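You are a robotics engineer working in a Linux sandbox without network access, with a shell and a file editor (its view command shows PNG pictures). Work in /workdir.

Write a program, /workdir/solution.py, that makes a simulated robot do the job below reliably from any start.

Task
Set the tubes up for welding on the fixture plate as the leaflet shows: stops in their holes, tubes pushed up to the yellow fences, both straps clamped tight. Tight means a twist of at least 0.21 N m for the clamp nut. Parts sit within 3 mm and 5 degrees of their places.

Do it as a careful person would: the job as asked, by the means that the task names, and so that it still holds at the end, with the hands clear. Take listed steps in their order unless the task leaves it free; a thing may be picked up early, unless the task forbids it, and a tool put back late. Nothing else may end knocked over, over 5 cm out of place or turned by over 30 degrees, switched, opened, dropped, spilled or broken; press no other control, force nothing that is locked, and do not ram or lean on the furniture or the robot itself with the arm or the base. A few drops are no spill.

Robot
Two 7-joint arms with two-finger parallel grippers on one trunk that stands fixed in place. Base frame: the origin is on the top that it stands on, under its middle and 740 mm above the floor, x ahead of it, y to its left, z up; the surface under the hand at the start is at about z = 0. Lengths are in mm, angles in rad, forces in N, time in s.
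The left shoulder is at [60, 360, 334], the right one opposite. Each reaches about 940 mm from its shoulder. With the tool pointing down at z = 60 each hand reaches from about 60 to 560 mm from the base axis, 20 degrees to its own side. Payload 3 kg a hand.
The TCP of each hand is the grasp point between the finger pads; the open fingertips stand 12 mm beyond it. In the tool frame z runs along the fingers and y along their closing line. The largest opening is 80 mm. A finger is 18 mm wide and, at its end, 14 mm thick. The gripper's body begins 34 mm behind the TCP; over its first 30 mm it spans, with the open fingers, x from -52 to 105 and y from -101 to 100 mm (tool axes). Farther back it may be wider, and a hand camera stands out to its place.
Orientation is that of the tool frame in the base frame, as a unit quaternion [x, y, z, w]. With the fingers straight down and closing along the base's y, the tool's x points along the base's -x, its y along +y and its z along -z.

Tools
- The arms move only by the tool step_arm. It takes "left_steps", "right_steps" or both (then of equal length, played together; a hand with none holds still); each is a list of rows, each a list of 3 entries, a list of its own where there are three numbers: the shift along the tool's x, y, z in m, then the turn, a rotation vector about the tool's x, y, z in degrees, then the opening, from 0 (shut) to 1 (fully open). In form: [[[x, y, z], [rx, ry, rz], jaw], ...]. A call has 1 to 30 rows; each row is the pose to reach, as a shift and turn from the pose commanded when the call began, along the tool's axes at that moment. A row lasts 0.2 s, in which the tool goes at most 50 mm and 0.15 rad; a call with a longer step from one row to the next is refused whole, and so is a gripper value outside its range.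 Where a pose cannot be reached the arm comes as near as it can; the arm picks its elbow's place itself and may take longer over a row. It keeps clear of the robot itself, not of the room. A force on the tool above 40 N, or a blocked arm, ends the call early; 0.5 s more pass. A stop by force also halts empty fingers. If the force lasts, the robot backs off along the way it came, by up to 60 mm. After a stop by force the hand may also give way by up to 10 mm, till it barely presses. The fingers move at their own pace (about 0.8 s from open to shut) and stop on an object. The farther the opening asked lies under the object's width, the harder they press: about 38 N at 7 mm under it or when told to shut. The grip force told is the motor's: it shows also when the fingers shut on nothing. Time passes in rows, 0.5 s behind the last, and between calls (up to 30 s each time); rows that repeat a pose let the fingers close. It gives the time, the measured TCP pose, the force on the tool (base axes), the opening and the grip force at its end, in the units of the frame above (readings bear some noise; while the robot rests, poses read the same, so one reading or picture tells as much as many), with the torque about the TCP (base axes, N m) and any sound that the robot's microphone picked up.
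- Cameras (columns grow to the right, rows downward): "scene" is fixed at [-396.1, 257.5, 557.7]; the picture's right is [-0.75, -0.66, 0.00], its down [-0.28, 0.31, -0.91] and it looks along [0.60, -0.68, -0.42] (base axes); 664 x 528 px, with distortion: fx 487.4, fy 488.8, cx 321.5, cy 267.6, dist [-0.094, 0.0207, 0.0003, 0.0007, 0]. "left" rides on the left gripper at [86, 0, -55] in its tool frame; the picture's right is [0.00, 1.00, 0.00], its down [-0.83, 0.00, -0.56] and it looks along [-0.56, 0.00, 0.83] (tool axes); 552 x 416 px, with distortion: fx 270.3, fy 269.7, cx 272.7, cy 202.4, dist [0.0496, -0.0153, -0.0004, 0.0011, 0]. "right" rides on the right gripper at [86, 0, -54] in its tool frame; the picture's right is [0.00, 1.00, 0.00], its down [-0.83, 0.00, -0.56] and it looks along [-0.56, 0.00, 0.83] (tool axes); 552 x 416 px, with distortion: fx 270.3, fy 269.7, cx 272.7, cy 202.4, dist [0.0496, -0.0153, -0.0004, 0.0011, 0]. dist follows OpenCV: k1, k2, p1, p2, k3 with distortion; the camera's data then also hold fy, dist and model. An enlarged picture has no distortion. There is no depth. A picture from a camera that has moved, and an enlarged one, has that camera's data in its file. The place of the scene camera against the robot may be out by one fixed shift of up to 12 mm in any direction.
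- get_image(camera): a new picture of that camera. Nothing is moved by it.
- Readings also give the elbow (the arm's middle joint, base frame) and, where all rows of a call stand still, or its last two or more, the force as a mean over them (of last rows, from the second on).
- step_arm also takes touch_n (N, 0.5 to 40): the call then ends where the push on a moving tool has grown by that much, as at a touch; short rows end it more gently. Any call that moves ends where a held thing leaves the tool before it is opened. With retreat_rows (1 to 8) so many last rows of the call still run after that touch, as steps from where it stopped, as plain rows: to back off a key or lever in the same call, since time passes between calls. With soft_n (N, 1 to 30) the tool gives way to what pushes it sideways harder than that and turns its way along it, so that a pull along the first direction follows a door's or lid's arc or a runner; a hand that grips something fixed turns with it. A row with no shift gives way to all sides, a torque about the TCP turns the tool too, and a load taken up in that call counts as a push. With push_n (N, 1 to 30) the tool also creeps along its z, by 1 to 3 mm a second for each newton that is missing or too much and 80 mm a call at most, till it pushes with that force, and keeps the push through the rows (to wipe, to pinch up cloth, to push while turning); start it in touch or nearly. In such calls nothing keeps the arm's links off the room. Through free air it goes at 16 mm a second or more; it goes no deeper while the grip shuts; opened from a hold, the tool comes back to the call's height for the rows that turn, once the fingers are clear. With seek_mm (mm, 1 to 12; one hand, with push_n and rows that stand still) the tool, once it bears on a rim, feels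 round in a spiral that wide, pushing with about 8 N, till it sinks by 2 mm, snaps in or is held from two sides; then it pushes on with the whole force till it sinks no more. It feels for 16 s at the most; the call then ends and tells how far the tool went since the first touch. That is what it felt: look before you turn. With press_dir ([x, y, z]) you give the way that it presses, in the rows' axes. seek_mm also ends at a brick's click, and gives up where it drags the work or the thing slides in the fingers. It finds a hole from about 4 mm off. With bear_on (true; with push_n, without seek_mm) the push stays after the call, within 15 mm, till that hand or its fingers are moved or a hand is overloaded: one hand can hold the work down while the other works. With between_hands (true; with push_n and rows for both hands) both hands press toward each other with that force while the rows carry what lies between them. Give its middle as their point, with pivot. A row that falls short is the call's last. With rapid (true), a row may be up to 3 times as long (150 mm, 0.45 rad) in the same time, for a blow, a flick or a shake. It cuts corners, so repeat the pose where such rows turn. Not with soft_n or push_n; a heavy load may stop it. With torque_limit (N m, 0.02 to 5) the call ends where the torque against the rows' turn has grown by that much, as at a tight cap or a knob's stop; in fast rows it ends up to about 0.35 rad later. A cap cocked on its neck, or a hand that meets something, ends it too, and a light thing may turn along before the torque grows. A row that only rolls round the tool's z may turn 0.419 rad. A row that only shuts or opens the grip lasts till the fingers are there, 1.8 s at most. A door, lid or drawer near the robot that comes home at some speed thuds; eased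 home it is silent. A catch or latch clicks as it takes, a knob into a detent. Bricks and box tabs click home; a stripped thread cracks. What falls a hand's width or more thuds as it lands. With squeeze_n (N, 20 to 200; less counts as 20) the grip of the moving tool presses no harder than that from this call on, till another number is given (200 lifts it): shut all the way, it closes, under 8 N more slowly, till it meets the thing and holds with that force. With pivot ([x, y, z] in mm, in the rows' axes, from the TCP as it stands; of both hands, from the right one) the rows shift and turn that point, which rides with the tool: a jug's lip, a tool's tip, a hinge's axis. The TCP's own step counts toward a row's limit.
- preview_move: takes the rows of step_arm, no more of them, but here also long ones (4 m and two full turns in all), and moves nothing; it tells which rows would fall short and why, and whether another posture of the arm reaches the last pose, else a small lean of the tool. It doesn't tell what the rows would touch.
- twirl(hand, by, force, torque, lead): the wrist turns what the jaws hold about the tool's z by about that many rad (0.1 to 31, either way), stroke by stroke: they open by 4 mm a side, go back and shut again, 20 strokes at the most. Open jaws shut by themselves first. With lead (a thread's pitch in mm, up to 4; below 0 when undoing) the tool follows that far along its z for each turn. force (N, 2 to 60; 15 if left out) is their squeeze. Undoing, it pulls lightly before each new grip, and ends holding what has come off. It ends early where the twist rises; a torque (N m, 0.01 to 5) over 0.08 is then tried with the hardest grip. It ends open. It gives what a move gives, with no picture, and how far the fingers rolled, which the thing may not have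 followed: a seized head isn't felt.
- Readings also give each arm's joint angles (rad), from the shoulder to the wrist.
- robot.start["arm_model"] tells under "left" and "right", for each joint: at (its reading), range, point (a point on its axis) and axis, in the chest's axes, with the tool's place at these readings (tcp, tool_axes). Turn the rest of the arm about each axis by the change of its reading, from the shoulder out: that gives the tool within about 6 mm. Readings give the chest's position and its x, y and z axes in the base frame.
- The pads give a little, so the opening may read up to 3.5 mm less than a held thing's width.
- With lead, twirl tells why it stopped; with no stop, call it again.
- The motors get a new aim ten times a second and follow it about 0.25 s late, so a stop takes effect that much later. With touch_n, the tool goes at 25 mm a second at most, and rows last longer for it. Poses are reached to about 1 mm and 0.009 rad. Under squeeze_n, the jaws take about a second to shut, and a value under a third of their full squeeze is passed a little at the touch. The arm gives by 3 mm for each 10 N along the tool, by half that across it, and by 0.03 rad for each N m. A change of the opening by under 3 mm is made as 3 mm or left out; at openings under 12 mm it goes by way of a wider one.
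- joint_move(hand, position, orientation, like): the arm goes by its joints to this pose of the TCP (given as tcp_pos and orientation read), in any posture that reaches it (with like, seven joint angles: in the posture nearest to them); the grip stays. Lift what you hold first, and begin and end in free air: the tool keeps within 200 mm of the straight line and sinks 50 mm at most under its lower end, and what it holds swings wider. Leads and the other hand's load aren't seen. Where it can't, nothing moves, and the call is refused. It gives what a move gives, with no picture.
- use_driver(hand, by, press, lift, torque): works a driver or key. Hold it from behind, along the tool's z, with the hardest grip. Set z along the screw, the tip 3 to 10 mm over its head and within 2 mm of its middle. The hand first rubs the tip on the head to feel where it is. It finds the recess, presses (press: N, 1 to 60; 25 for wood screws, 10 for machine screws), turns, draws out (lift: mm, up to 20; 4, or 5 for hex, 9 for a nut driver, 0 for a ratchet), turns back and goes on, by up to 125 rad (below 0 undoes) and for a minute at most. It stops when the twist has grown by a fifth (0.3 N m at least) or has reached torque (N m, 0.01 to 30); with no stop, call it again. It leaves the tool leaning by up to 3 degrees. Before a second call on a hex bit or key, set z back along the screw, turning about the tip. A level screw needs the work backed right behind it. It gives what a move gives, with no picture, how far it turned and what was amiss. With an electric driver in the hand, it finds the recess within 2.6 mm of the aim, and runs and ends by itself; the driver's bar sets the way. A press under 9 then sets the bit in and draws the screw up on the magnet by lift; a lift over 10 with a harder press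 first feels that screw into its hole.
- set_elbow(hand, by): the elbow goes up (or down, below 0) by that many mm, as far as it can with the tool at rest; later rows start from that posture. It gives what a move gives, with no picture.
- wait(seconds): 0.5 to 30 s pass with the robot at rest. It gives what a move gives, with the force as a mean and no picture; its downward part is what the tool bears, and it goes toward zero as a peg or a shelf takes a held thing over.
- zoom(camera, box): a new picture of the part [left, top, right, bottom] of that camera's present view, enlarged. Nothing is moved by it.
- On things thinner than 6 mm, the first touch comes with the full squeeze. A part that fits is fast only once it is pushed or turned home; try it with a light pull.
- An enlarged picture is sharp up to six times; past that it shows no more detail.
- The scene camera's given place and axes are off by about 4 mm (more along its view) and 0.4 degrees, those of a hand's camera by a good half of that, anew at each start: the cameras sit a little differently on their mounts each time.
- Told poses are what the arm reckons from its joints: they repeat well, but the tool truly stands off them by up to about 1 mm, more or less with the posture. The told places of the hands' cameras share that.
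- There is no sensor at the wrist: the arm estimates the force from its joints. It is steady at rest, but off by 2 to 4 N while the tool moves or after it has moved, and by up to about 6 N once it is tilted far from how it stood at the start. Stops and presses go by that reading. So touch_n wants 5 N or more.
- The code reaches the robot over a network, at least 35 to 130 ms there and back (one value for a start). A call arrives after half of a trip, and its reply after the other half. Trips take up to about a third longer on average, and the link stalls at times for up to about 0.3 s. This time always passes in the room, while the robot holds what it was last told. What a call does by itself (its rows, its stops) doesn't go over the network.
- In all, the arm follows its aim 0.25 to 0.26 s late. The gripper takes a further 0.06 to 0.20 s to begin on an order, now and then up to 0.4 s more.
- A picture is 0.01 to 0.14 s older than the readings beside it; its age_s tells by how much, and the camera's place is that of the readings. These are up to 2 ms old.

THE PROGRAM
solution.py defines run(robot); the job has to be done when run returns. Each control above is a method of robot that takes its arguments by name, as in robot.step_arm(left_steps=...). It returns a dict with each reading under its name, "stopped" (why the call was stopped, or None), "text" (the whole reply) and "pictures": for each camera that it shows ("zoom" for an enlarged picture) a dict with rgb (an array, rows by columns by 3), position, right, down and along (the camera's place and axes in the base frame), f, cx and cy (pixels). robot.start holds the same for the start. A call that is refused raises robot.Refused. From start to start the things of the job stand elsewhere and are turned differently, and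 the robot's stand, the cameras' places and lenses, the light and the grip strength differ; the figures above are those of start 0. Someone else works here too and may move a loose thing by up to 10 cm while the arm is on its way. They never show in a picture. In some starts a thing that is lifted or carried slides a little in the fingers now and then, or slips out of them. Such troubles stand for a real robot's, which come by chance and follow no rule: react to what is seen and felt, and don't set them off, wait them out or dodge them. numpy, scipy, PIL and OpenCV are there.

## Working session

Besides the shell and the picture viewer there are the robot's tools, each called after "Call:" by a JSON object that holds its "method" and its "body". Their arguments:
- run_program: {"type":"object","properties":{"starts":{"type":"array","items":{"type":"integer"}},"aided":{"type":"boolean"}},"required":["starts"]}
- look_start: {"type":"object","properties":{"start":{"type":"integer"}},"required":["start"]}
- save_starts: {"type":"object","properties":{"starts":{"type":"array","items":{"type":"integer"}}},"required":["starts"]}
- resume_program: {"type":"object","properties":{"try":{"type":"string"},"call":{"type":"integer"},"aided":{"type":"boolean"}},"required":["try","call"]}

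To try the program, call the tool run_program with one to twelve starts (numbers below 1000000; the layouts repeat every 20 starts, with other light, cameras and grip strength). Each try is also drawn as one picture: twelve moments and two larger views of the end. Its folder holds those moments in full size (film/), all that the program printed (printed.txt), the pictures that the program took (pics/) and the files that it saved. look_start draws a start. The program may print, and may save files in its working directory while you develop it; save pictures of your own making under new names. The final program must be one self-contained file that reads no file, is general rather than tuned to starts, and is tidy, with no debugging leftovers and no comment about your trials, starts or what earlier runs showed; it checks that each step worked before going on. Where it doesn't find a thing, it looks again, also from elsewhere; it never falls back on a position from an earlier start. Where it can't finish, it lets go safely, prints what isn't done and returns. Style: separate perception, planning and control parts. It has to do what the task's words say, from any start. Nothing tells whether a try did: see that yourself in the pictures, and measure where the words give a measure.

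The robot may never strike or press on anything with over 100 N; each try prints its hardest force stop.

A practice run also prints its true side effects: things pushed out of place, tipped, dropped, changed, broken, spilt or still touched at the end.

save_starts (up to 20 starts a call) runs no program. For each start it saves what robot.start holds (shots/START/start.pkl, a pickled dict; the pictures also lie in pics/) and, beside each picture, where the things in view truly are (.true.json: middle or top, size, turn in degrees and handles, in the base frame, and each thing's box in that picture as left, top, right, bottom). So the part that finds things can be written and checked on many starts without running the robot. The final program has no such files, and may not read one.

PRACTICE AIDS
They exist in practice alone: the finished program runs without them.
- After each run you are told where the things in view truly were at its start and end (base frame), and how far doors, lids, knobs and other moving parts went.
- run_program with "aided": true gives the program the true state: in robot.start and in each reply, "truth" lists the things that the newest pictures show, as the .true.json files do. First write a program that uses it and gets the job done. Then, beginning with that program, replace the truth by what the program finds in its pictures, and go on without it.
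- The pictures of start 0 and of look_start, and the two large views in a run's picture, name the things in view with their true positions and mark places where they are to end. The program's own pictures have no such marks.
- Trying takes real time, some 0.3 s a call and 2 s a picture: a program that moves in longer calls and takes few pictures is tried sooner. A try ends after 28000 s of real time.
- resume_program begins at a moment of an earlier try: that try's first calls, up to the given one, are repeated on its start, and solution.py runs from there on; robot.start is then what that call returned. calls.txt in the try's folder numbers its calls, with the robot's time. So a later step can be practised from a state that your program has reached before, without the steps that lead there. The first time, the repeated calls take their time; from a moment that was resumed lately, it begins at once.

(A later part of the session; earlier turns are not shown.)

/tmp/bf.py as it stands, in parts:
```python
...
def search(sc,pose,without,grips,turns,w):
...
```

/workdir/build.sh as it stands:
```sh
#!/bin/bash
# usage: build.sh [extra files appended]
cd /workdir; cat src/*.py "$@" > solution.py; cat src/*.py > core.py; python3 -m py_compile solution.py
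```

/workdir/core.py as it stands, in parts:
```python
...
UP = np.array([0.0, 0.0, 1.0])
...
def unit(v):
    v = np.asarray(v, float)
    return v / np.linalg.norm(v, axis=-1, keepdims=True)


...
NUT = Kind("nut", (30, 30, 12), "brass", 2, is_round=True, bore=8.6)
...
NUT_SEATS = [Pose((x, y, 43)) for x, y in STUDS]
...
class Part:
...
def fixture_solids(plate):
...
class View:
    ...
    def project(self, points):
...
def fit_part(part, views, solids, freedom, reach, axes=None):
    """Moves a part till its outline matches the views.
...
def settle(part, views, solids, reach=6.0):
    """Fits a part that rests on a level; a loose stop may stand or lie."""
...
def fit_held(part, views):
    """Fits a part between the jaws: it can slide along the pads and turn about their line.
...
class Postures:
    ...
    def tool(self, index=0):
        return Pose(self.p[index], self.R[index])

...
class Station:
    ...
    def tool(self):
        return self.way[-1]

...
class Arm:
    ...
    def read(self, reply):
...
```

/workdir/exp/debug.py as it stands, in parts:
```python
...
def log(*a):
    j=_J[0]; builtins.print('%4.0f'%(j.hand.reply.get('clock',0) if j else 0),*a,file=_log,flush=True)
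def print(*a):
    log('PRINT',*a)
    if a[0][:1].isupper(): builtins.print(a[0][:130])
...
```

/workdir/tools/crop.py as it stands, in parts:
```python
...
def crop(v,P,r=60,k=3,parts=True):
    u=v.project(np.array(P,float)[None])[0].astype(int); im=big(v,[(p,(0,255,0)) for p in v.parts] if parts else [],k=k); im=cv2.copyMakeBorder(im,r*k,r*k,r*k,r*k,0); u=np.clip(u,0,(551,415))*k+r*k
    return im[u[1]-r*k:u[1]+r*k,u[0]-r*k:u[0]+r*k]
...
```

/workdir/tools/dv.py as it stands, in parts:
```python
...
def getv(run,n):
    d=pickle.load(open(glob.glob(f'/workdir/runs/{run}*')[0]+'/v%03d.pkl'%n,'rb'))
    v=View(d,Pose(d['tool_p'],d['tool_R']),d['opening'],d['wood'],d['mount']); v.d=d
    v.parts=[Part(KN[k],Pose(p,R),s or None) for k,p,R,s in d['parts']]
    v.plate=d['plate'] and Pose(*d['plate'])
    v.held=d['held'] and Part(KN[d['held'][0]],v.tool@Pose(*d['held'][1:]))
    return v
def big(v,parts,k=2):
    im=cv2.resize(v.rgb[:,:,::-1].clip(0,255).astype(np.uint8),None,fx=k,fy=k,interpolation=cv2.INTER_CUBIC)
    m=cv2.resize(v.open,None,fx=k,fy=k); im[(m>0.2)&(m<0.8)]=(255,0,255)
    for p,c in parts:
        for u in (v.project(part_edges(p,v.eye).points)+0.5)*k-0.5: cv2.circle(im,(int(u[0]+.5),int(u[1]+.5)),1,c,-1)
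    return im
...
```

```bash
cd /workdir; ls runs | tail -15; for s in 42 44 45 46 47 48 50 51 52 53 54; do echo "--- $s"; grep -n "PRINT" runs/029_start$s/log.txt | cut -c1-150; done
```

```text
027_start7
028_start40
028_start49
029_start41
029_start42
029_start44
029_start45
029_start46
029_start47
029_start48
029_start50
029_start51
029_start52
029_start53
029_start54
--- 42
78: 317 PRINT Looking again: the long tube cannot be put in with this grip.
89: 400 PRINT Looking again: the long tube cannot be put in with this grip.
100: 486 PRINT Looking again: the long tube cannot be put in with this grip.
111: 573 PRINT Looking again: the long tube cannot be put in with this grip.
215:1081 PRINT Looking again: the nut at (315, -265) is no longer there.
241:1478 PRINT The tubes are set up and both straps are clamped.
--- 44
143: 571 PRINT Looking again: a part has left its place.
178: 765 PRINT Looking again: the short tube sits askew in the fingers.
206: 947 PRINT Looking again: a part has left its place.
241:1163 PRINT Looking again: no loose short tube is to be seen.
264:1320 PRINT Looking again: a part has left its place.
301:1537 PRINT Looking again: the short tube at (316, -687) is no longer there.
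307:1599 PRINT Looking again: no loose short tube is to be seen.
318:1721 PRINT Looking again: the short tube sits askew in the fingers.
327:1791 PRINT Looking again: the short tube at (326, -268) is no longer there.
350:1954 PRINT Looking again: a part has left its place.
407:2248 PRINT Looking again: a part has left its place.
432:2414 PRINT Looking again: no loose short tube is to be seen.
437:2478 PRINT The job is not finished: the attempts with the short tube have run out.
438:2478 PRINT Not done: put in (short tube), push home (long tube), check (long tube), put in (strap), put in (strap), check (strap), put in (nut), t
--- 45
184: 769 PRINT Looking again: the nut at (315, -265) is no longer there.
213:1190 PRINT The tubes are set up and both straps are clamped.
--- 46
18: 116 PRINT Looking again: the stop sits askew in the fingers.
71: 312 PRINT Looking again: the stop does not go down into its place.
91: 407 PRINT Looking again: the long tube is not in the fingers.
182: 769 PRINT Looking again: the strap at (444, -634) is no longer there.
241:1162 PRINT Looking again: the nut at (314, -515) is no longer there.
254:1396 PRINT The tubes are set up and both straps are clamped.
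--- 47
33: 143 PRINT Looking again: the stop at (348, -754) is no longer there.
55: 235 PRINT Looking again: the stop does not go down into its place.
74: 326 PRINT Looking again: the stop is not in the fingers.
91: 410 PRINT Looking again: the stop is not in the fingers.
225: 935 PRINT Looking again: the nut at (315, -364) is no longer there.
241:1168 PRINT Looking again: the nut is not in the fingers.
265:1461 PRINT The tubes are set up and both straps are clamped.
--- 48
42: 194 PRINT Looking again: the stop is not in the fingers.
77: 346 PRINT Looking again: the long tube does not go down into its place.
202: 848 PRINT Looking again: the strap is not in the fingers.
208: 910 PRINT Looking again: no loose strap is to be seen.
214: 984 PRINT Looking again: no loose strap is to be seen.
220:1059 PRINT Looking again: no loose strap is to be seen.
226:1142 PRINT Looking again: no loose strap is to be seen.
232:1221 PRINT Looking again: no loose strap is to be seen.
238:1291 PRINT Looking again: no loose strap is to be seen.
243:1360 PRINT The job is not finished: the attempts with the strap have run out.
244:1360 PRINT Not done: put in (strap), check (strap), put in (nut), tighten (nut), put in (nut), tighten (nut), check (nut).
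--- 50
70: 300 PRINT Looking again: the long tube does not go down into its place.
104: 445 PRINT Looking again: the long tube cannot be put in with this grip.
115: 531 PRINT Looking again: the long tube cannot be put in with this grip.
126: 618 PRINT Looking again: the long tube cannot be put in with this grip.
137: 707 PRINT Looking again: the long tube cannot be put in with this grip.
148: 794 PRINT Looking again: the long tube cannot be put in with this grip.
159: 879 PRINT Looking again: the long tube cannot be put in with this grip.
170: 967 PRINT Looking again: the long tube cannot be put in with this grip.
176:1029 PRINT The job is not finished: the attempts with the long tube have run out.
177:1029 PRINT Not done: put in (long tube), push back (long tube), put in (short tube), put in (short tube), put in (short tube), push home (short tu
--- 51
137: 487 PRINT Looking again: the short tube at (450, -791) is no longer there.
185: 694 PRINT Looking again: the long tube at (242, -466) does not go home.
211: 838 PRINT Planning anew: the short tube at (314, -443) is 3.8 mm and 3.5 degrees off.
237: 941 PRINT Planning anew: the long tube at (239, -466) is 2.7 mm and 0.1 degrees off.
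280:1108 PRINT Looking again: the long tube at (242, -466) does not go home.
296:1200 PRINT Looking again: the strap is not in the fingers.
359:1756 PRINT The tubes are set up and both straps are clamped.
--- 52
22: 140 PRINT Looking again: the stop does not go down into its place.
70: 325 PRINT Looking again: the stop is not in the fingers.
81: 412 PRINT Looking again: the stop is not in the fingers.
111: 544 PRINT Looking again: the stop does not go down into its place.
151: 711 PRINT Looking again: the long tube cannot be put in with this grip.
182: 894 PRINT Looking again: the short tube at (435, -136) is no longer there.
208:1014 PRINT Looking again: the stop cannot be put in with this grip.
221:1092 PRINT Looking again: the stop cannot be put in with this grip.
262:1276 PRINT Looking again: the short tube is not in the fingers.
356:1788 PRINT Looking again: the nut at (315, -415) is no longer there.
367:1996 PRINT The tubes are set up and both straps are clamped.
--- 53
23: 131 PRINT Looking again: the stop is not in the fingers.
32: 181 PRINT Looking again: the stop is not in the fingers.
59: 294 PRINT Looking again: the stop is not in the fingers.
83: 406 PRINT Looking again: the stop is not in the fingers.
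231:1152 PRINT Looking again: the nut is not in the fingers.
240:1206 PRINT Looking again: the nut is not in the fingers.
262:1470 PRINT The tubes are set up and both straps are clamped.
--- 54
13: 100 PRINT Looking again: the stop at (167, -571) is no longer there.
194: 920 PRINT Looking again: the nut at (314, -515) is no longer there.
205:1138 PRINT The tubes are set up and both straps are clamped.
```

```bash
cd /workdir; cat tools/dv.py tools/crop.py tools/ck.py tools/resume.py tools/lg.sh
```

```text
import sys; sys.path.insert(0,'/workdir/tools')
from tp import *
KN={k.name:k for k in KINDS}
def getv(run,n):
    d=pickle.load(open(glob.glob(f'/workdir/runs/{run}*')[0]+'/v%03d.pkl'%n,'rb'))
    v=View(d,Pose(d['tool_p'],d['tool_R']),d['opening'],d['wood'],d['mount']); v.d=d
    v.parts=[Part(KN[k],Pose(p,R),s or None) for k,p,R,s in d['parts']]
    v.plate=d['plate'] and Pose(*d['plate'])
    v.held=d['held'] and Part(KN[d['held'][0]],v.tool@Pose(*d['held'][1:]))
    return v
def big(v,parts,k=2):
    im=cv2.resize(v.rgb[:,:,::-1].clip(0,255).astype(np.uint8),None,fx=k,fy=k,interpolation=cv2.INTER_CUBIC)
    m=cv2.resize(v.open,None,fx=k,fy=k); im[(m>0.2)&(m<0.8)]=(255,0,255)
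    for p,c in parts:
        for u in (v.project(part_edges(p,v.eye).points)+0.5)*k-0.5: cv2.circle(im,(int(u[0]+.5),int(u[1]+.5)),1,c,-1)
    return im
if __name__=='__main__':
    ims=[]
    for n in sys.argv[2:]:
        v=getv(sys.argv[1],int(n)); ims.append(cv2.resize(big(v,[(p,(0,255,0)) for p in v.parts]+([(v.held,(0,255,255))] if v.held else []),k=1 if len(sys.argv)>4 else 2),(552,416) if len(sys.argv)>4 else (828,624),interpolation=cv2.INTER_AREA))
    w=3 if len(ims)>4 else 2
    ims+=[ims[0]*0]*(-len(ims)%w)
    cv2.imwrite('/workdir/v/t.png',np.vstack([np.hstack(ims[i:i+w]) for i in range(0,len(ims),w)]))
import sys; sys.path.insert(0,'/workdir/tools')
from dv import *
def crop(v,P,r=60,k=3,parts=True):
    u=v.project(np.array(P,float)[None])[0].astype(int); im=big(v,[(p,(0,255,0)) for p in v.parts] if parts else [],k=k); im=cv2.copyMakeBorder(im,r*k,r*k,r*k,r*k,0); u=np.clip(u,0,(551,415))*k+r*k
    return im[u[1]-r*k:u[1]+r*k,u[0]-r*k:u[0]+r*k]
if __name__=='__main__':
    P=eval(sys.argv[2]); ims=[crop(getv(sys.argv[1],int(n)),P,45) for n in sys.argv[3:]]; cv2.imwrite('/workdir/v/t.png',np.hstack(ims))
import sys,pickle,time,glob; sys.path.insert(0,'/workdir'); sys.path.insert(0,'/workdir/tools')
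import core; from core import *
np.set_printoptions(precision=2,suppress=True,linewidth=170)
_SEATS=STOP_SEATS+[FAR_TUBE_SEAT,NEAR_TUBE_SEAT]+SHORT_TUBE_SEATS+STRAP_SEATS+NUT_SEATS
def ck(run,n):
    d=pickle.load(open(glob.glob(f'/workdir/runs/{run}*')[0]+f'/ck{n}.pkl','rb')); sc=Scene(); S=lambda l:[Solid(Pose(*p),h,r) for p,h,r in l]
    sc.plate=Pose(*d['plate']); sc.furniture=S(d['furniture']); sc.clutter=S(d['clutter']); sc.bench=d['bench']; sc.bare=d['bare']
    sc.parts=[Part(KINDS[k],Pose(*p),None if s is None else _SEATS[s],*dn) for k,p,s,*dn in d['parts']]
    return sc
def _pitch(t): return round(float(np.degrees(np.arccos(-t.R[2,2].clip(-1,1))*np.sign(t.R[2,0]))))
def tl(t): return '(%.0f,%.0f,%.0f y%d p%d)'%(*t.p,np.degrees(np.arctan2(-t.R[0,1],t.R[1,1])),_pitch(t))
def targets(sc,seat): return [(sc.plate@seat.shifted(s),c) for s,c in drop_points(seat)]
# usage: resume.py RUN_startS CK [extras] -> builds solution.py that resumes at a checkpoint; prints the call number
import sys,glob,pickle,base64,subprocess
d=glob.glob('/workdir/runs/%s*'%sys.argv[1])[0]; raw=open(d+'/ck%s.pkl'%sys.argv[2],'rb').read(); clock=pickle.loads(raw)['clock']
open('/tmp/ck.py','w').write('\nCHECKPOINT=%r\n'%base64.b64encode(raw))
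subprocess.run(['./build.sh','/tmp/ck.py','exp/debug.py']+sys.argv[3:],cwd='/workdir')
L=[l.split() for l in open(d+'/calls.txt') if l[0].isdigit()]
print(d.split('/')[-1],'call',[l for l in L if float(l[1])<=clock+0.051 and l[3] not in('get_image','zoom','preview_move')][-1])
#!/bin/bash
# lg.sh RUN FROM TO : log lines between two times
awk -v a=${2:-0} -v b=${3:-99999} '$1>=a && $1<=b' /workdir/runs/$1*/log.txt | grep -v "  shift\|swing True" | cut -c1-${4:-170}
```

```bash
cd /workdir; for s in 42 45 46 47 52 54; do echo "--- $s"; grep -B4 "nut at.*no longer" runs/029_start$s/log.txt | cut -c1-170; done; sed -n 185,213p runs/029_start45/log.txt | cut -c1-170
```

```text
--- 42
1060   play True [ 314.5 -264.6   80. ] want [ 314.46 -264.52   79.79] F [-0.4 -0.2  2.1] 
1060   descend gap 0.4 off [ 0.22 -0.19] cmd [ 0.18 -0.11  0.14] deg 0.14 F [-0.4 -0.2  2.1] 
1070 == tighten
1081   settle v91 nut m 0.41 s 1.00 d [ 0.01 -0.34  0.  ] at [ 314.87 -264.87   70.47] sd [0.37 0.45]
1081 PRINT Looking again: the nut at (315, -265) is no longer there.
--- 45
 741   shift [-0.31 -0.08]
 746   descend gap 0.0 off [ 0.52 -0.26] cmd [ 0.38 -0.44  0.37] deg 0.18 F [ 2.5 -1.2 -3.2] 
 758 == tighten
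 769   settle v62 nut m 0.47 s 1.00 d [ 0.01 -0.03 -0.  ] at [ 315.2  -265.09   70.01] sd [0.29 0.39]
 769 PRINT Looking again: the nut at (315, -265) is no longer there.
--- 46
1144   play False [ 314.2 -514.9   79.2] want [ 314.08 -515.87   78.22] F [-1.1  1.8  0.1] in row 2 : changed by as much as was asked
1144   descend gap 0.9 off [0.21 0.39] cmd [0.21 0.39 0.94] deg 0.37 F [-1.1  1.8  0.1] in row 2 : changed by as much as was asked
1156 == tighten
1162   settle v94 nut m 0.56 s 1.00 d [ 0.19 -0.34  0.  ] at [ 314.59 -515.63   70.19] sd [0.29 0.33]
1162 PRINT Looking again: the nut at (314, -515) is no longer there.
--- 47
 920   play True [ 315.6 -364.6   79.1] want [ 315.18 -364.     78.54] F [-0.3 -5.2 -0.5] 
 920   descend gap 0.3 off [ 0.31 -0.25] cmd [-0.11  0.35 -0.23] deg 0.31 F [-0.3 -5.2 -0.5] 
 933 == tighten
 935   settle v92 nut m 0.47 s 1.00 d [ 0.08 -0.38 -0.  ] at [ 315.32 -364.87   70.27] sd [0.31 0.35]
 935 PRINT Looking again: the nut at (315, -364) is no longer there.
--- 52
1770   shift [0.02 0.76]
1775   descend gap 0.8 off [ 0.06 -0.13] cmd [0.14 0.43 0.11] deg 0.31 F [-1.2 -1.7  5.4] 
1784 == tighten
1788   settle v154 nut m 0.38 s 1.00 d [ 0.33  0.19 -0.  ] at [ 315.18 -415.22   70.  ] sd [0.41 0.45]
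1788 PRINT Looking again: the nut at (315, -415) is no longer there.
--- 54
 903   play True [ 314.5 -514.7   79.1] want [ 313.87 -514.6    77.79] F [ 2.7 -0.6  4.5] 
 903   descend gap 1.2 off [ 0.12 -0.1 ] cmd [-0.52  0.   -0.1 ] deg 0.31 F [ 2.7 -0.6  4.5] 
 915 == tighten
 920   settle v68 nut m 0.38 s 1.00 d [ 0.72  0.19 -0.  ] at [ 314.86 -514.35   70.  ] sd [0.39 0.4 ]
 920 PRINT Looking again: the nut at (314, -515) is no longer there.
 791   review v68 True lo(-0.3,-0.9,0.3) lo(-0.1,-0.2,0.0) sh(0.7,-0.7,0.3) sh(0.7,0.5,0.0) sh(0.7,1.0,0.1) st(1.4,-0.3,0.5) st(-1.1,0.9,0.5)
 791 stock v68 30s [0, 0, 0, 0, 1] plate [ 365.19 -265.06   19.9 ] clutter []
 791 == tighten
 810   settle v69 nut m 0.62 s 1.00 d [-0.18  0.17  0.  ] at [ 315.02 -264.89   70.01] sd [0.34 0.28]
 815   descend gap 0.4 off [ 0.68 -0.01] cmd [ 0.12  0.11 -0.19] deg 0.35 F [ 0.6 -0.9  0.5] 
 954   roll 2.07 of 3.30 [ 315.1 -264.9   70.4] T -0.08 0.42 in row 19 : the torque grew by the amount asked
 960   roll 0.26 of 3.30 [ 315.3 -265.2   70.5] T -0.38 0.42 in row 4 : the torque grew by the amount asked
 966   roll 0.45 of 3.30 [ 315.  -265.1   70.5] T -0.37 0.42 in row 5 : the torque grew by the amount asked
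 967   tight [ 314.9 -265.1   70.4] [-0.47  0.4   1.05  2.69  2.16 -0.42 -1.78]
 969 == put_in nut [ -50. -150.   43.] ck15
 969 pick the nut at (480, -534) cost 0.0 0.3 0.8 (480,-534,13.9 y0 p0) -> (315,-415,78.6 y44 p0) open 46.0 46.0
 975   settle v70 nut m 0.91 s 1.00 d [-0.83 -0.07  0.  ] at [ 479.22 -534.22    5.9 ] sd [0.29 0.25]
 979   descend gap 0.2 off [ 0.48 -0.38] cmd [-0.18 -0.02  0.4 ] deg 0.36 F [0.9 0.  1. ] 
 982   picked w 28.6 F [-0.4 -0.4 -0.9]
 988   held v71 m 0.88 s 0.53 d [ 0.01  0.18 -0.01] deg [ 0.01 -0.06  0.  ] sd [0.54 0.44]
 988   shift [-0.07  0.07]
 993   play False [ 315.2 -414.7   79.2] want [ 315.5  -414.73   78.67] F [ 0.8 -0.1  0.7] in row 5 : changed by as much as was asked
 994   play True [ 315.2 -414.7   79.2] want [ 315.5  -414.73   78.67] F [ 1.  -0.4  0.5] 
 994   descend gap 0.4 off [-0.4   0.06] cmd [-0.1   0.04 -0.11] deg 0.30 F [ 1.  -0.4  0.5] 
1008 == tighten
1015   settle v72 nut m 0.66 s 1.00 d [0.08 0.24 0.  ] at [ 315.26 -414.81   70.01] sd [0.34 0.31]
1020   descend gap 0.1 off [ 0.14 -0.09] cmd [-0.04  0.09  0.11] deg 0.29 F [ 1.7 -0.3  0.4] 
1148   roll 2.03 of 3.30 [ 315.4 -415.1   71.1] T 0.17 0.42 in row 18 : the torque grew by the amount asked
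1158   roll 2.23 of 3.30 [ 315.3 -414.6   71.2] T 0.26 0.42 in row 21 : the torque grew by the amount asked
1164   roll 0.07 of 3.30 [ 315.  -415.1   71.2] T -0.01 0.42 in row 3 : the torque grew by the amount asked
1169   roll 0.29 of 3.30 [ 315.2 -414.6   71.2] T -0.18 0.42 in row 3 : the torque grew by the amount asked
1170   tight [ 315.2 -414.5   71. ] [ 0.31  0.28 -0.67  2.64 -2.59 -0.33 -1.98]
1190   review v75 True lo(-0.2,-1.1,0.1) lo(0.1,-0.2,0.3) sh(0.4,-0.8,0.2) sh(0.4,0.1,0.0) sh(-0.1,0.7,0.1) st(0.0,-0.7,0.6) st(-0.7,0.7,0.3)
1190 PRINT The tubes are set up and both straps are clamped.
```

```bash
cd /workdir; export OMP_NUM_THREADS=1; cat > /tmp/n1.py <<'E'
import sys; sys.path.insert(0,'/workdir/tools')
from crop import *
ims=[]
for r,n,P in (('029_start42',91,(315,-265,70)),('029_start45',62,(315,-265,70)),('029_start52',154,(315,-415,70)),('029_start54',68,(315,-515,70))):
    v=getv(r,n); ims.append(crop(v,P,55,3))
cv2.imwrite('/workdir/v/t.png',np.hstack(ims))
E
python3 /tmp/n1.py; ls runs/029_start45 | grep -v "^v\|^ck"
```

```text
calls.txt
film
film.png
log.txt
pics
printed.txt
solution.py
```

View /workdir/v/t.png

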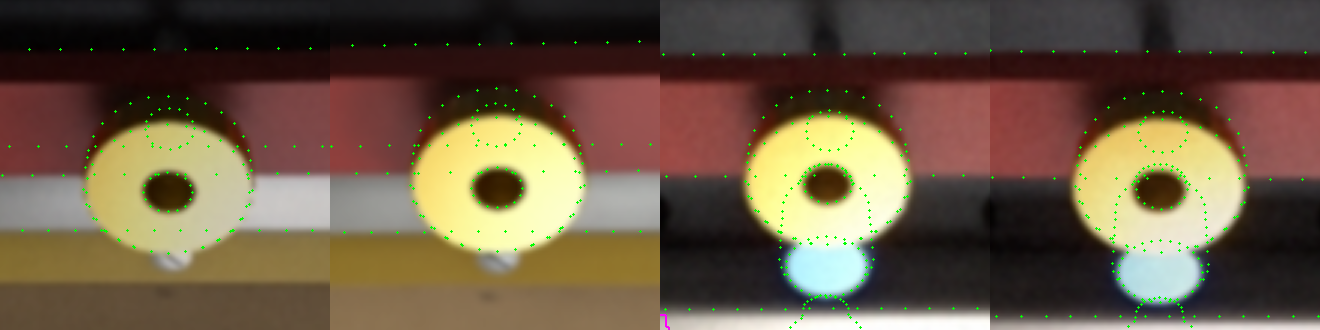

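```bash
cd /workdir; export OMP_NUM_THREADS=1; ./build.sh exp/debug.py; cat > /tmp/n2.py <<'E'
import sys,re; sys.path.insert(0,'/workdir/tools')
from dv import *
for s in (42,45,46,47,51,52,53,54):
    run='029_start%d'%s; L=open(f'/workdir/runs/{run}/log.txt').read().split('\n'); out=[]
    for i,l in enumerate(L):
        m=re.search(r'review v(\d+)',l)
        if not m or 'st(' not in l: continue
        n=int(m[1]); k=6 if 'stock' in L[i+1] else 3
        views=[getv(run,j) for j in range(n-k+1,n+1)]; v=views[-1]
        parts=v.parts; plate=v.plate
        for seat in NUT_SEATS:
            P=plate@seat; have=[p for p in parts if p.kind is NUT and np.linalg.norm(p.pose.p[:2]-P.p[:2])<4]
            part=have[0] if have else Part(NUT,P); part.seat=seat
            sol=fixture_solids(plate)+[x for p in parts if p is not part for x in p.solids]
            f=settle(part,views,sol,5.0); out.append('%s%d:%.2f'%('+' if have else '-',k,f.match))
    print(s,' '.join(out))
E
python3 /tmp/n2.py
```

```text
42 -3:0.00 -3:0.00 +6:0.95 -6:0.00 +3:0.93 +3:0.97
45 -3:0.00 -3:0.00 +6:0.74 -6:0.00 +3:0.94 +3:0.97
46 -3:0.00 -3:0.00 +6:0.96 +6:0.97 +3:0.81 +3:0.98
47 -3:0.00 -3:0.00 +6:0.94 -6:0.00 +6:0.85 -6:0.00 +3:0.96 +3:0.98
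51 -3:0.00 -3:0.00 +3:0.74 +3:1.00
52 -3:0.00 -3:0.00 +6:0.68 +6:0.88 +3:0.80 +3:0.93
53 -3:0.00 -3:0.00 +6:0.99 -6:0.00 +6:0.90 -6:0.00 +3:0.90 +3:0.96
54 -3:0.00 -3:0.00 +6:0.68 +6:0.96 +3:0.70 +3:0.98
```

```bash
cd /workdir; for s in 46 47 52; do echo "--- $s"; grep -B9 "stop does not go down" runs/029_start$s/log.txt | cut -c1-200; done
```

```text
--- 46
 274   settle v32 stop m 0.96 s 1.00 d [ 0.34  0.81 -0.  ] at [ 220.95 -881.06   23.09] sd [0.26 0.56]
 279   descend gap -0.2 off [-0.15  0.12] cmd [-0.05  0.18  0.1 ] deg 0.36 F [-1.7  2.1  2.4] 
 282   picked w 22.4 F [-0.9  1.1 -0.3]
 289   held v33 m 1.00 s 0.70 d [ 0.32 -0.07  0.45] deg [ 0.03 -2.35 -0.02] sd [1.27 0.39]
 289   shift [-0.81 -0.48]
 294   play False [ 305.9 -620.    52.2] want [ 305.89 -619.96   42.  ] F [-1.6 -0.1 -3. ] in row 6 : changed by as much as was asked
 295   play False [ 306.4 -620.3   51.9] want [ 305.89 -619.96   42.  ] F [-1.1  0.5 -1.8] in row 3 : changed by as much as was asked
 295   descend gap 10.1 off [-0.04 -0.42] cmd [-0.04 -0.42 10.1 ] deg 0.39 F [-1.1  0.5 -1.8] in row 3 : changed by as much as was asked
 312   bear True {'seek_mm': 4} [ 301.4 -622.3   50.1] F [-0.58 -1.17  6.08] 
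 312 PRINT Looking again: the stop does not go down into its place.
--- 47
 209   settle v28 stop m 0.98 s 0.81 d [ 1.44  0.63 -0.  ] at [ 398.15 -868.22   23.16] sd [0.27 0.57]
 214   descend gap -0.5 off [-0.04  0.49] cmd [-0.26 -0.09 -0.29] deg 0.14 F [-2.   1.3  1.2] 
 217   picked w 22.8 F [-1.2  0.6  0.4]
 222   held v29 m 1.00 s 0.61 d [-1.04  0.16  0.2 ] deg [-0.05 -6.56  0.02] sd [1.21 0.31]
 222   shift [-0.22 -0.71]
 226   play False [ 312.9 -567.2   47.9] want [ 312.79 -566.88   37.37] F [-1.6  0.6 -0.7] in row 5 : changed by as much as was asked
 228   play False [ 312.9 -567.4   47.8] want [ 312.79 -566.88   37.37] F [-0.8  0.3  0.2] in row 3 : changed by as much as was asked
 228   descend gap 11.2 off [-0.15 -0.81] cmd [-0.15 -0.81 11.16] deg 0.38 F [-0.8  0.3  0.2] in row 3 : changed by as much as was asked
 235   bear False {'seek_mm': 4} [ 310.7 -562.2   46.5] F [-0.59  0.94  8.54] in row 3 : it sank and bears again, or is held from two sides
 235 PRINT Looking again: the stop does not go down into its place.
--- 52
 108   settle v15 stop m 0.86 s 1.00 d [ 0.33  0.89 -0.  ] at [  91.87 -621.17   22.89] sd [0.29 0.33]
 113   descend gap -0.3 off [-0.07 -0.13] cmd [-0.03 -0.17 -0.31] deg 0.14 F [0.2 0.1 0.7] 
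 116   picked w 22.6 F [0.8 1.2 1.2]
 118   held v16 m 0.96 s 0.56 d [-2.55  0.02  1.34] deg [-0.01 -1.22 -0.  ] sd [1.32 1.02]
 118   shift [-0.18  0.43]
 122   play False [ 216.  -467.1   48.3] want [ 216.19 -467.38   38.59] F [-0.6  0.1  1.6] in row 4 : changed by as much as was asked
 123   play False [ 216.  -467.    48.1] want [ 216.19 -467.38   38.59] F [-0.8  0.   1.6] in row 2 : changed by as much as was asked
 123   descend gap 9.6 off [0.   0.24] cmd [0.   0.24 9.6 ] deg 0.22 F [-0.8  0.   1.6] in row 2 : changed by as much as was asked
 140   bear True {'seek_mm': 4} [ 213.7 -461.3   42.2] F [-0.51  0.07  9.79] 
 140 PRINT Looking again: the stop does not go down into its place.
--
 507   settle v54 stop m 0.96 s 1.00 d [ 0.14 -0.14  0.  ] at [ 115.92 -623.95   11.89] sd [0.24 0.4 ]
 512   descend gap 0.4 off [-0.02  0.03] cmd [ 0.12  0.17 -0.08] deg 0.23 F [-0.9  1.5  1.7] 
 515   picked w 22.6 F [-1.5  1.6 -0.1]
 521   held v55 m 0.89 s 0.73 d [-0.59 -0.05  1.28] deg [ 0.01 -2.54 -0.01] sd [2.15 0.47]
 521   shift [ 0.75 -2.49]
 526   play False [ 317.3 -525.4   52. ] want [ 317.59 -525.43   41.98] F [1.  0.9 2.6] in row 6 : changed by as much as was asked
 527   play False [ 317.4 -525.4   51.8] want [ 317.59 -525.43   41.98] F [0.6 0.9 1.7] in row 3 : changed by as much as was asked
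 527   descend gap 10.2 off [-0.34  0.36] cmd [-0.34  0.36 10.16] deg 0.25 F [0.6 0.9 1.7] in row 3 : changed by as much as was asked
 544   bear True {'seek_mm': 4} [ 315.5 -519.6   48.8] F [0.41 0.73 9.01] 
 544 PRINT Looking again: the stop does not go down into its place.
```

```bash
cd /workdir; export OMP_NUM_THREADS=1; cat > /tmp/n3.py <<'E'
import sys; sys.path.insert(0,'/workdir/tools')
from dv import *
ims=[]
for r,n in (('029_start46',33),('029_start47',29),('029_start52',16),('029_start52',55)):
    v=getv(r,n); f=fit_held(v.held,[v]); P=v.held.pose.p; r_=50;k=3
    row=[]
    for parts in ([(v.held,(0,255,255))],[(f.part,(0,255,0))]):
        u=v.project(P[None])[0].astype(int); im=big(v,parts,k=k); im=cv2.copyMakeBorder(im,r_*k,r_*k,r_*k,r_*k,0); u=u*k+r_*k
        row.append(im[u[1]-r_*k:u[1]+r_*k,u[0]-r_*k:u[0]+r_*k])
    ims.append(np.vstack(row)); print(v.tool.R[:,2],f.part.pose.p-P,np.degrees(np.arccos(f.part.pose.R[2,2])),np.degrees(np.arccos(v.held.pose.R[2,2])))
cv2.imwrite('/workdir/v/t.png',np.hstack(ims))
E
python3 /tmp/n3.py; grep -A1 "pick the stop at (221, -88\|pick the stop at (39.,\ -86\|pick the stop at (92, -62\|pick the stop at (116, -62" runs/029_start{46,47,52}/log.txt | grep pick | cut -c1-200
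```

```text
[ 0.5  0.3 -0.8] [ 0.  -0.1 -0.5] 2.3859492495516337 0.05744005366607271
[ 0.5  0.3 -0.8] [0.8 0.6 0.4] 6.288348428949708 0.2717708641741225
[ 0. -0. -1.] [-1.3  2.2 -1.3] 1.1152494415857044 0.10588770406503153
[-0.2  0.6 -0.8] [-0.3  1.2 -0.6] 2.3894464178574633 0.1499908003860154
runs/029_start46/log.txt: 270 pick the stop at (221, -882) cost 2.3 0.7 0.1 (221,-873,32.6 y-89 p-33) -> (307,-620,41.1 y30 p-33) open 40.0 40.0
runs/029_start47/log.txt: 203 pick the stop at (397, -869) cost 1.3 0.7 0.1 (396,-867,28.7 y-75 p-32) -> (314,-565,37.2 y30 p-32) open 40.0 40.0
runs/029_start52/log.txt:  98 pick the stop at (92, -622) cost 0.0 0.2 0.6 (92,-622,28.9 y45 p0) -> (215,-465,37.4 y120 p0) open 40.0 40.0
runs/029_start52/log.txt: 500 pick the stop at (116, -624) cost 2.3 0.2 0.2 (125,-624,18.8 y0 p50) -> (317,-522,40.7 y105 p-40) open 40.0 40.0
runs/029_start52/log.txt: 960 pick the stop at (116, -624) cost 2.3 0.2 0.1 (125,-624,18.8 y0 p50) -> (109,-626,32.2 y14 p-40) open 40.0 40.0grep: warning: stray \ before white space
```

View /workdir/v/t.png

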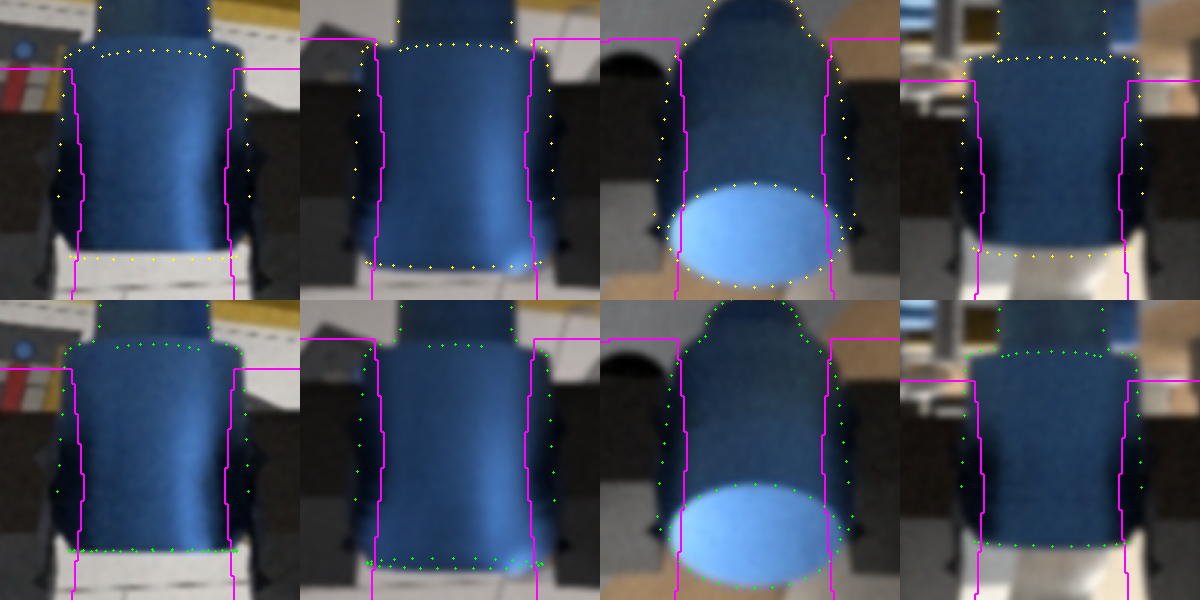

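```bash
cd /workdir; cat > /tmp/n4.py <<'E'
import re,glob,numpy as np
num=lambda s:[float(x) for x in re.findall(r'-?\d+\.?\d*',s)]
tot={}
for f in sorted(glob.glob('/workdir/runs/02[89]_*/log.txt')):
    L=open(f).read().split('\n'); i=0
    for i,l in enumerate(L):
        if 'pick the stop' in l and re.search(r'-> \(\d+,-\d+,(3[5-9]|4\d)',l):
            blk=[]
            for m in L[i+1:]:
                if '== ' in m or 'pick the' in m or 'review' in m: break
                blk.append(m)
            h=[m for m in blk if 'held v' in m]; d=[m for m in blk if 'descend gap' in m]; b=[m for m in blk if 'bear' in m]; sh=[m for m in blk if 'shift' in m]
            if not h or len(d)<2: continue
            dd=re.search(r' d (\[.*?\]) deg (\[.*?\])',h[-1]); gap=float(re.search(r'gap (\S+)',d[1])[1]); p=re.search(r'-> .* p(-?\d+)',l)[1]
            dv=num(dd[1]); dg=num(dd[2])[1]; slid=abs(dg)>0.5
            res='direct' if gap<2 else ('FAIL' if any('does not go' in m for m in blk) else 'seek')
            tot[(slid,res)]=tot.get((slid,res),0)+1
            if slid or res!='direct':
                pl=[m for m in blk if 'play False' in m]
                mv=np.array(num(re.search(r'\} (\[.*?\])',b[0])[1]))-num(re.search(r'want (\[.*?\])',pl[-1])[1]) if b and pl else ''
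                y=np.radians(float(re.search(r'-> .* y(-?\d+)',l)[1]))
                if len(mv): mv=np.round([mv[0]*np.cos(y)+mv[1]*np.sin(y),-mv[0]*np.sin(y)+mv[1]*np.cos(y),mv[2]],1)
                print(f.split('/')[-2][-2:],re.search(r'v\d+ m \S+',h[-1])[0],'p',p,dv,dg,'sh',num(sh[-1].split('shift')[1]) if sh else '','gap',gap,res,mv)
print(tot)
E
python3 /tmp/n4.py
```

```text
49 v24 m 0.58 p 56 [-0.96, -0.08, 0.35] -2.38 sh [-0.02, 0.41] gap 9.9 seek 
41 v22 m 0.91 p -25 [-2.86, -0.01, 3.74] 4.83 sh [0.05, 0.17] gap 11.0 seek [ 4.5 -0.5 -0.3]
46 v17 m 0.46 p 0 [6.15, 0.12, 2.47] 8.63 sh [-0.19, 0.71] gap 11.1 seek 
46 v34 m 0.97 p -33 [-1.55, 0.22, -3.79] -4.28 sh [-2.79, 0.72] gap 10.1 FAIL [-5.1  0.2  8.1]
47 v30 m 0.91 p -32 [0.43, 0.19, -2.3] -3.42 sh [-0.78, -1.48] gap 11.2 FAIL [0.5 5.1 9.1]
48 v18 m 1.00 p 0 [-2.97, 0.07, 2.12] -0.93 sh [0.42, 0.05] gap 10.3 seek [ 2.4  0.7 -0.9]
52 v17 m 0.97 p 0 [-0.37, -0.05, 0.47] 8.04 sh [0.0, 0.0] gap 9.6 FAIL [ 6.5 -0.9  3.6]
52 v25 m 0.93 p 0 [-3.18, 0.1, 2.11] -4.71 sh [-0.2, 0.58] gap 9.3 seek [  0.   -0.  -38.6]
52 v56 m 1.00 p -40 [-2.0, -0.01, -2.84] 2.85 sh [0.0, 0.0] gap 10.2 FAIL [6.2 0.5 6.8]
53 v43 m 0.90 p -33 [-2.51, 0.3, 2.54] -5.08 sh [0.23, 0.7] gap 9.9 seek [ 2.1  0.3 -3. ]
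54 v27 m 0.88 p -25 [-3.24, 0.09, 4.06] -0.92 sh [0.01, -0.1] gap 9.5 seek [ 3.7  0.1 -2. ]
54 v29 m 0.97 p -40 [-1.73, 0.29, 0.27] -2.85 sh [0.1, -0.59] gap 0.0 direct 
{(False, 'direct'): 80, (True, 'seek'): 7, (True, 'FAIL'): 4, (True, 'direct'): 1}
```

```bash
cd /workdir; export OMP_NUM_THREADS=1; cat > /tmp/n5.py <<'E'
import sys,re; sys.path.insert(0,'/workdir/tools')
from dv import *
np.set_printoptions(precision=1,suppress=True)
def fits(v):
    closing=v.tool.R[:,1]; across=unit(np.cross(closing,UP)); axes=np.c_[across,closing,np.cross(across,closing)]
    o=[]
    for fr in ((0.6,0.5,1.2,.008,.01,.008),(0.5,0.5,4,.008,.01,.008),(4,.5,4,.008,.1,.008)):
        f=fit_part(v.held,[v],[],fr,6.0,axes); o.append('%.2f %s %4.1f'%(f.match,((f.part.pose.p-v.held.pose.p)@axes)[[0,2]],np.degrees(Rotation.from_matrix(f.part.pose.R@v.held.pose.R.T).as_rotvec()@closing)))
    return ' | '.join(o)
for r,n in (('028_start49',24),('029_start41',22),('029_start46',17),('029_start46',33),('029_start47',29),('029_start48',18),('029_start52',16),('029_start52',25),('029_start52',55),('029_start53',43),('029_start54',27),('029_start54',29)):
    v=getv(r,n); print(r[-2:],n,v.held.kind.name,fits(v))
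for r,n in (('029_start46',16),('029_start52',24),('028_start49',23)):
    v=getv(r,n); print(r[-2:],n,v.held and fits(v))
E
python3 /tmp/n5.py; sed -n 8,30p runs/029_start46/log.txt | cut -c1-170
```

```text
49 24 stop 0.64 [-0.1 -0.4] -0.0 | 0.57 [-0.1 -1.4] -0.0 | 0.58 [ 0.3 -1. ] -2.4
41 22 stop 0.94 [ 0.  -0.5] -0.1 | 0.94 [ 0.1 -0.6] -0.1 | 0.91 [ 4.2 -2.2]  4.8
46 17 stop 0.00 [-0.  -0.1] -0.0 | 0.81 [ -0.2 -12.9]  0.0 | 0.46 [-6.2 -2.5]  8.6
46 33 stop 1.00 [ 0.  -0.6] -0.1 | 1.00 [ 0.  -0.7] -0.0 | 1.00 [-0.  -0.5] -2.4
47 29 stop 0.97 [0.1 0.4] -0.0 | 0.97 [0.1 0.5] -0.1 | 1.00 [1.  0.4] -6.6
48 18 stop 0.79 [ 0.1 -0.3] -0.0 | 0.75 [ 0.1 -0.4]  0.0 | 1.00 [ 3.  -2.1] -0.9
52 16 stop 0.71 [0.1 0.1] -0.0 | 0.68 [0.1 0.1]  0.0 | 0.96 [ 2.6 -1.3] -1.2
52 25 stop 0.46 [-0.1 -0.4] -0.1 | 0.46 [-0.  -0.5] -0.1 | 0.93 [ 3.2 -2.1] -4.7
52 55 stop 0.95 [ 0.1 -0.4] -0.0 | 0.95 [ 0.1 -0.5] -0.0 | 0.89 [ 1.3 -0.6] -2.5
53 43 stop 0.90 [0.1 0.3]  0.0 | 0.90 [0.1 0.3]  0.0 | 0.90 [ 3.5 -0.8] -5.1
54 27 stop 0.84 [ 0.  -0.6]  0.0 | 0.78 [ 0.  -0.6]  0.0 | 0.88 [ 4.6 -2.3] -0.9
54 29 stop 0.89 [0.  0.4]  0.0 | 0.89 [0.  0.4]  0.0 | 0.97 [1.5 0.9] -2.9
46 16 0.03 [-0.1 -0.2]  0.0 | 0.81 [ -0.1 -12.7]  0.0 | 0.49 [-4.4 -8.4]  1.4
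52 24 None
49 23 None
  83   shift [0.2  0.75]
  88   play False [ 214.8 -364.8   47.4] want [ 215.39 -365.69   37.43] F [-1.3  2.3 -0.8] in row 5 : changed by as much as was asked
  90   play True [ 214.8 -364.9   38.3] want [ 215.39 -365.69   37.43] F [-3.9  4.3  2.6] 
  90   descend gap 1.0 off [-0.34  0.44] cmd [ 0.24 -0.34  0.12] deg 0.51 F [-3.9  4.3  2.6] 
  93 == put_in stop [-150.  -200.    11.5] ck2
  93 pick the stop at (334, -712) cost 0.0 0.2 0.2 (334,-712,29.1 y0 p0) -> (214,-565,37.6 y0 p0) open 40.0 40.0
 102   settle v15 stop m 0.96 s 1.00 d [ 0.74  1.06 -0.  ] at [ 335.11 -710.82   23.09] sd [0.36 0.23]
 106   descend gap 0.3 off [0.29 0.12] cmd [ 0.01 -0.12  0.19] deg 0.16 F [-0.6  0.6 -0.2] 
 110   picked w 22.7 F [ 1.1 -0.5 -2.3]
 116   held v16 m 0.49 s 0.70 d [4.4  0.36 8.39] deg [-0.08  1.39  0.  ] sd [2.01 2.04]
 116 PRINT Looking again: the stop sits askew in the fingers.
 118   held v17 m 0.46 s 0.67 d [6.15 0.12 2.47] deg [-0.03  8.63  0.01] sd [2.4 2.4]
 118   shift [-0.19  0.71]
 121   play False [  92.2 -623.2   41. ] want [  92.1  -623.29   33.4 ] F [ 1.6  1.  -0.4] in row 12 : changed by as much as was asked
 122   play False [  92.5 -623.    40.5] want [  92.1  -623.29   33.4 ] F [ 0.2  0.2 -0.4] in row 3 : changed by as much as was asked
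 122   descend gap 11.1 off [0.4  0.29] cmd [ 0.4   0.29 11.1 ] deg 0.11 F [ 0.2  0.2 -0.4] in row 3 : changed by as much as was asked
 148   review v23 True 
 148 stock v23 16s [5, 2, 3, 2, 2] plate [ 364.28 -365.24   20.09] clutter []
 148 == put_in stop [-150.  -200.    11.5] ck3
 148 pick the stop at (88, -624) cost 0.0 0.2 0.2 (88,-624,29.1 y0 p0) -> (214,-565,37.6 y0 p0) open 40.0 40.0
 169   settle v24 stop m 0.92 s 1.00 d [ 1.47  0.66 -0.  ] at [  89.14 -623.24   23.09] sd [0.33 0.23]
 174   descend gap 0.2 off [-0.14  0.04] cmd [-0.06 -0.14 -0.01] deg 0.36 F [-0.8  1.5 -0.1] 
 176   picked w 22.7 F [ 0.7 -1.3 -1.9]
```

```bash
cd /workdir; export OMP_NUM_THREADS=1; cat > /tmp/n6.py <<'E'
import sys,re; sys.path.insert(0,'/workdir/tools')
from dv import *
np.set_printoptions(precision=1,suppress=True)
num=lambda s:[float(x) for x in re.findall(r'-?\d+\.?\d*',s)]
def fits(v):
    closing=v.tool.R[:,1]; across=unit(np.cross(closing,UP)); axes=np.c_[across,closing,np.cross(across,closing)]
    o=[]
    for fr in ((0.6,0.5,1.2,.008,.01,.008),(0.5,0.5,4,.008,.1,.008),(4,.5,4,.008,.1,.008)):
        f=fit_part(v.held,[v],[],fr,6.0,axes); o.append('%.2f/%.1f %s %4.1f'%(f.match,f.ends,((f.part.pose.p-v.held.pose.p)@axes)[[0,2]],np.degrees(Rotation.from_matrix(f.part.pose.R@v.held.pose.R.T).as_rotvec()@closing)))
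    return ' | '.join(o)
n=0
for f in sorted(glob.glob('/workdir/runs/02[89]_*/log.txt')):
    L=open(f).read().split('\n'); kind=None
    for i,l in enumerate(L):
        if 'pick the' in l: kind=re.search('pick the (.*?) at',l)[1]
        if 'held v' in l and kind not in('stop',):
            n+=1
            dd=re.search(r'v(\d+) m (\S+).* d (\[.*?\]) deg (\[.*?\])',l); dv=num(dd[3]); dg=num(dd[4])[1]
            nxt=[m for m in L[i+1:i+8] if 'descend gap' in m or 'PRINT' in m or 'held v' in m][:1]
            g=re.search(r'gap (\S+)',nxt[0]) if nxt else None
            if abs(dg)>1.2 or np.linalg.norm(dv)>2.5 or float(dd[2])<0.6:
                r=f.split('/')[-2]; print(r[-2:],dd[1],kind[:5],'used',dv[0],dv[2],dg,'gap',g and g[1],'::',fits(getv(r,int(dd[1]))))
print(n)
E
python3 /tmp/n6.py
```

```text
44 69 short used 1.07 -1.42 -2.02 gap None :: 0.07/1.0 [-0.2 -1.1] -0.3 | 0.08/1.0 [-0.  -0.1] -1.5 | 0.30/1.0 [-1.1  1.4] -2.0
44 70 short used 0.02 -3.06 0.34 gap 3.2 :: 0.57/0.0 [0.  0.7]  0.1 | 0.92/0.8 [0.  3.2]  0.2 | 1.00/0.8 [-0.   3.1]  0.3
44 122 short used 1.42 -2.49 -2.32 gap 1.0 :: 0.08/1.0 [-0.2 -1. ] -0.3 | 0.50/1.0 [-0.  1.] -2.1 | 0.80/1.0 [-1.4  2.5] -2.3
44 173 short used 0.0 -0.0 -0.0 gap None :: 0.00/0.0 [0. 0.] -0.0 | 0.00/0.0 [-0.  0.] -0.0 | 0.07/0.0 [0.  0.2]  0.1
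44 174 short used 2.9 2.69 -6.59 gap -0.1 :: 0.00/0.0 [0. 0.]  0.0 | 0.00/0.0 [-0.1 -3.1] -7.5 | 0.00/0.1 [-2.9 -2.7] -6.6
44 195 short used 1.85 0.5 -4.42 gap 2.2 :: 0.88/0.1 [-0. -0.] -0.0 | 1.00/0.1 [0. 1.]  0.7 | 0.86/0.9 [-1.8 -0.5] -4.4
44 222 short used -0.55 -4.54 2.5 gap 5.9 :: 0.50/0.0 [-0.   0.1]  0.0 | 0.83/1.0 [0.  4.5]  2.8 | 0.92/1.0 [0.5 4.5]  2.5
45 36 short used 1.51 -1.42 -1.41 gap -0.3 :: 0.79/1.0 [-0.4 -0.8] -0.4 | 0.82/1.0 [-0.   0.8] -2.4 | 1.00/1.0 [-1.5  1.4] -1.4
47 76 short used 0.87 4.27 7.85 gap 0.4 :: 0.06/0.0 [ 0. -0.] -0.0 | 1.00/1.0 [-0.  -4.7]  7.7 | 1.00/1.0 [-0.9 -4.3]  7.9
52 153 nut used 0.48 2.91 0.04 gap 0.8 :: 1.00/1.0 [-0.5 -2.9]  0.0 | 1.00/1.0 [-0.  -3.5]  0.5 | 1.00/1.0 [-0.3 -3.4]  0.1
53 82 strap used -0.46 4.51 0.27 gap 1.4 :: 1.00/1.0 [ 0.5 -4.5]  0.3 | 1.00/1.0 [ 0.6 -5.5] -0.1 | 1.00/1.0 [ 0.7 -5.5] -0.1
135
```

```bash
cd /workdir; for s in 48 50; do echo "--- $s"; grep -B11 "tube does not go down" runs/029_start$s/log.txt | cut -c1-170; done; grep -h "40 N\|over 40\|above 40\|blocked" runs/029_*/log.txt | cut -c1-220; grep -n "force stop\|hardest" runs/029_start4[467]/printed.txt runs/029_start4[467]/calls.txt | head
```

```text
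--- 48
 318   descend gap 0.5 off [ 0.13 -0.31] cmd [-0.12  0.11 -0.26] deg 0.36 F [-1.5  1.5  2.8] 
 321 == put_in long tube [ 25.5 -99.5  12.5] ck8
 321 pick the long tube at (424, -149) cost 0.0 0.2 2.2 (424,-149,20.1 y0 p0) -> (370,-473,40.1 y89 p0) open 41.0 31.0
 327   settle v38 long tube m 1.00 s 0.80 d [ 2.9 -0.7  0. ] at [ 427.04 -149.72   12.59] sd [1.43 0.19]
 332   descend gap 0.3 off [0.06 0.02] cmd [ 0.04  0.28 -0.01] deg 0.17 F [-0.6  1.   0.3] 
 335   picked w 25.2 F [-0.8  1.1 -3.7]
 340   held v39 m 0.76 s 0.37 d [-0.   -0.01  0.14] deg [-0.   -0.09  0.05] sd [0.6  0.76]
 340   shift [-0.22  0.  ]
 345   play False [ 370.4 -473.2   42.8] want [ 370.24 -473.63   40.68] F [-0.4  0.7 -2.6] in row 4 : changed by as much as was asked
 346   play True [ 370.6 -473.6   42.7] want [ 370.24 -473.63   40.68] F [0.7 1.2 1.6] 
 346   descend gap 2.2 off [ 0.78 -0.29] cmd [ 0.42 -0.32  0.14] deg 0.38 F [0.7 1.2 1.6] 
 346 PRINT Looking again: the long tube does not go down into its place.
--- 50
 272   descend gap 0.5 off [-0.12  0.79] cmd [ 0.12 -0.09  0.21] deg 0.48 F [-2.9  4.3  2.5] 
 274 == put_in long tube [ 25.5 -99.5  12.5] ck7
 274 pick the long tube at (340, -56) cost 0.0 0.2 2.3 (340,-56,20.2 y0 p0) -> (370,-374,40.2 y-90 p0) open 41.0 31.0
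 283   settle v27 long tube m 1.00 s 0.80 d [ 1.59 -0.26  0.  ] at [342.05 -56.26  12.72] sd [1.46 0.17]
 288   descend gap -0.0 off [0.35 0.56] cmd [0.35 0.24 0.22] deg 0.27 F [ 0.4  0.4 -0.1] 
 291   picked w 25.3 F [-2.3 -1.2 -2.4]
 294   held v28 m 1.00 s 0.31 d [ 0.   -0.03 -0.87] deg [-0.01  0.03 -0.08] sd [0.6  0.75]
 294   shift [-0.11  0.44]
 299   play False [ 370.3 -374.2   43.3] want [ 370.9  -374.5    39.46] F [-0.3 -1.2  0.9] in row 5 : changed by as much as was asked
 300   play False [ 370.3 -374.2   43.3] want [ 370.9  -374.5    39.46] F [ 1.3  0.1 -1.5] in row 3 : changed by as much as was asked
 300   descend gap 4.0 off [ 0.35 -0.2 ] cmd [ 0.35 -0.2   3.97] deg 0.08 F [ 1.3  0.1 -1.5] in row 3 : changed by as much as was asked
 300 PRINT Looking again: the long tube does not go down into its place.
1075   play False [ 362.8 -565.6   40. ] want [ 365.39 -565.36   39.01] F [-5.2 -0.7  3.9] in row 4 : passed its limit at 40 N (the readings are from after the stop)
1490   play False [ 363.2 -564.7   39. ] want [ 365.39 -565.39   39.01] F [-1.9  1.2  0.2] in row 5 : passed its limit at 40 N (the readings are from after the stop)
1143   play False [ 313.8 -514.9   80.1] want [ 314.08 -515.87   78.22] F [ 0.5  1.5 -0.6] in row 5 : passed its limit at 40 N (the readings are from after the stop)
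1225   play False [ 315.5 -514.8   81.9] want [ 315.37 -514.55   79.23] F [-1.8 -0.2 -0.3] in row 5 : passed its limit at 40 N (the readings are from after the stop)
 224   play False [ 214.3 -464.8   79.7] want [ 215.86 -466.74   55.12] F [-0.8 -0.2  0.5] in row 3 : the arm was blocked (arm near the robot's body)
```

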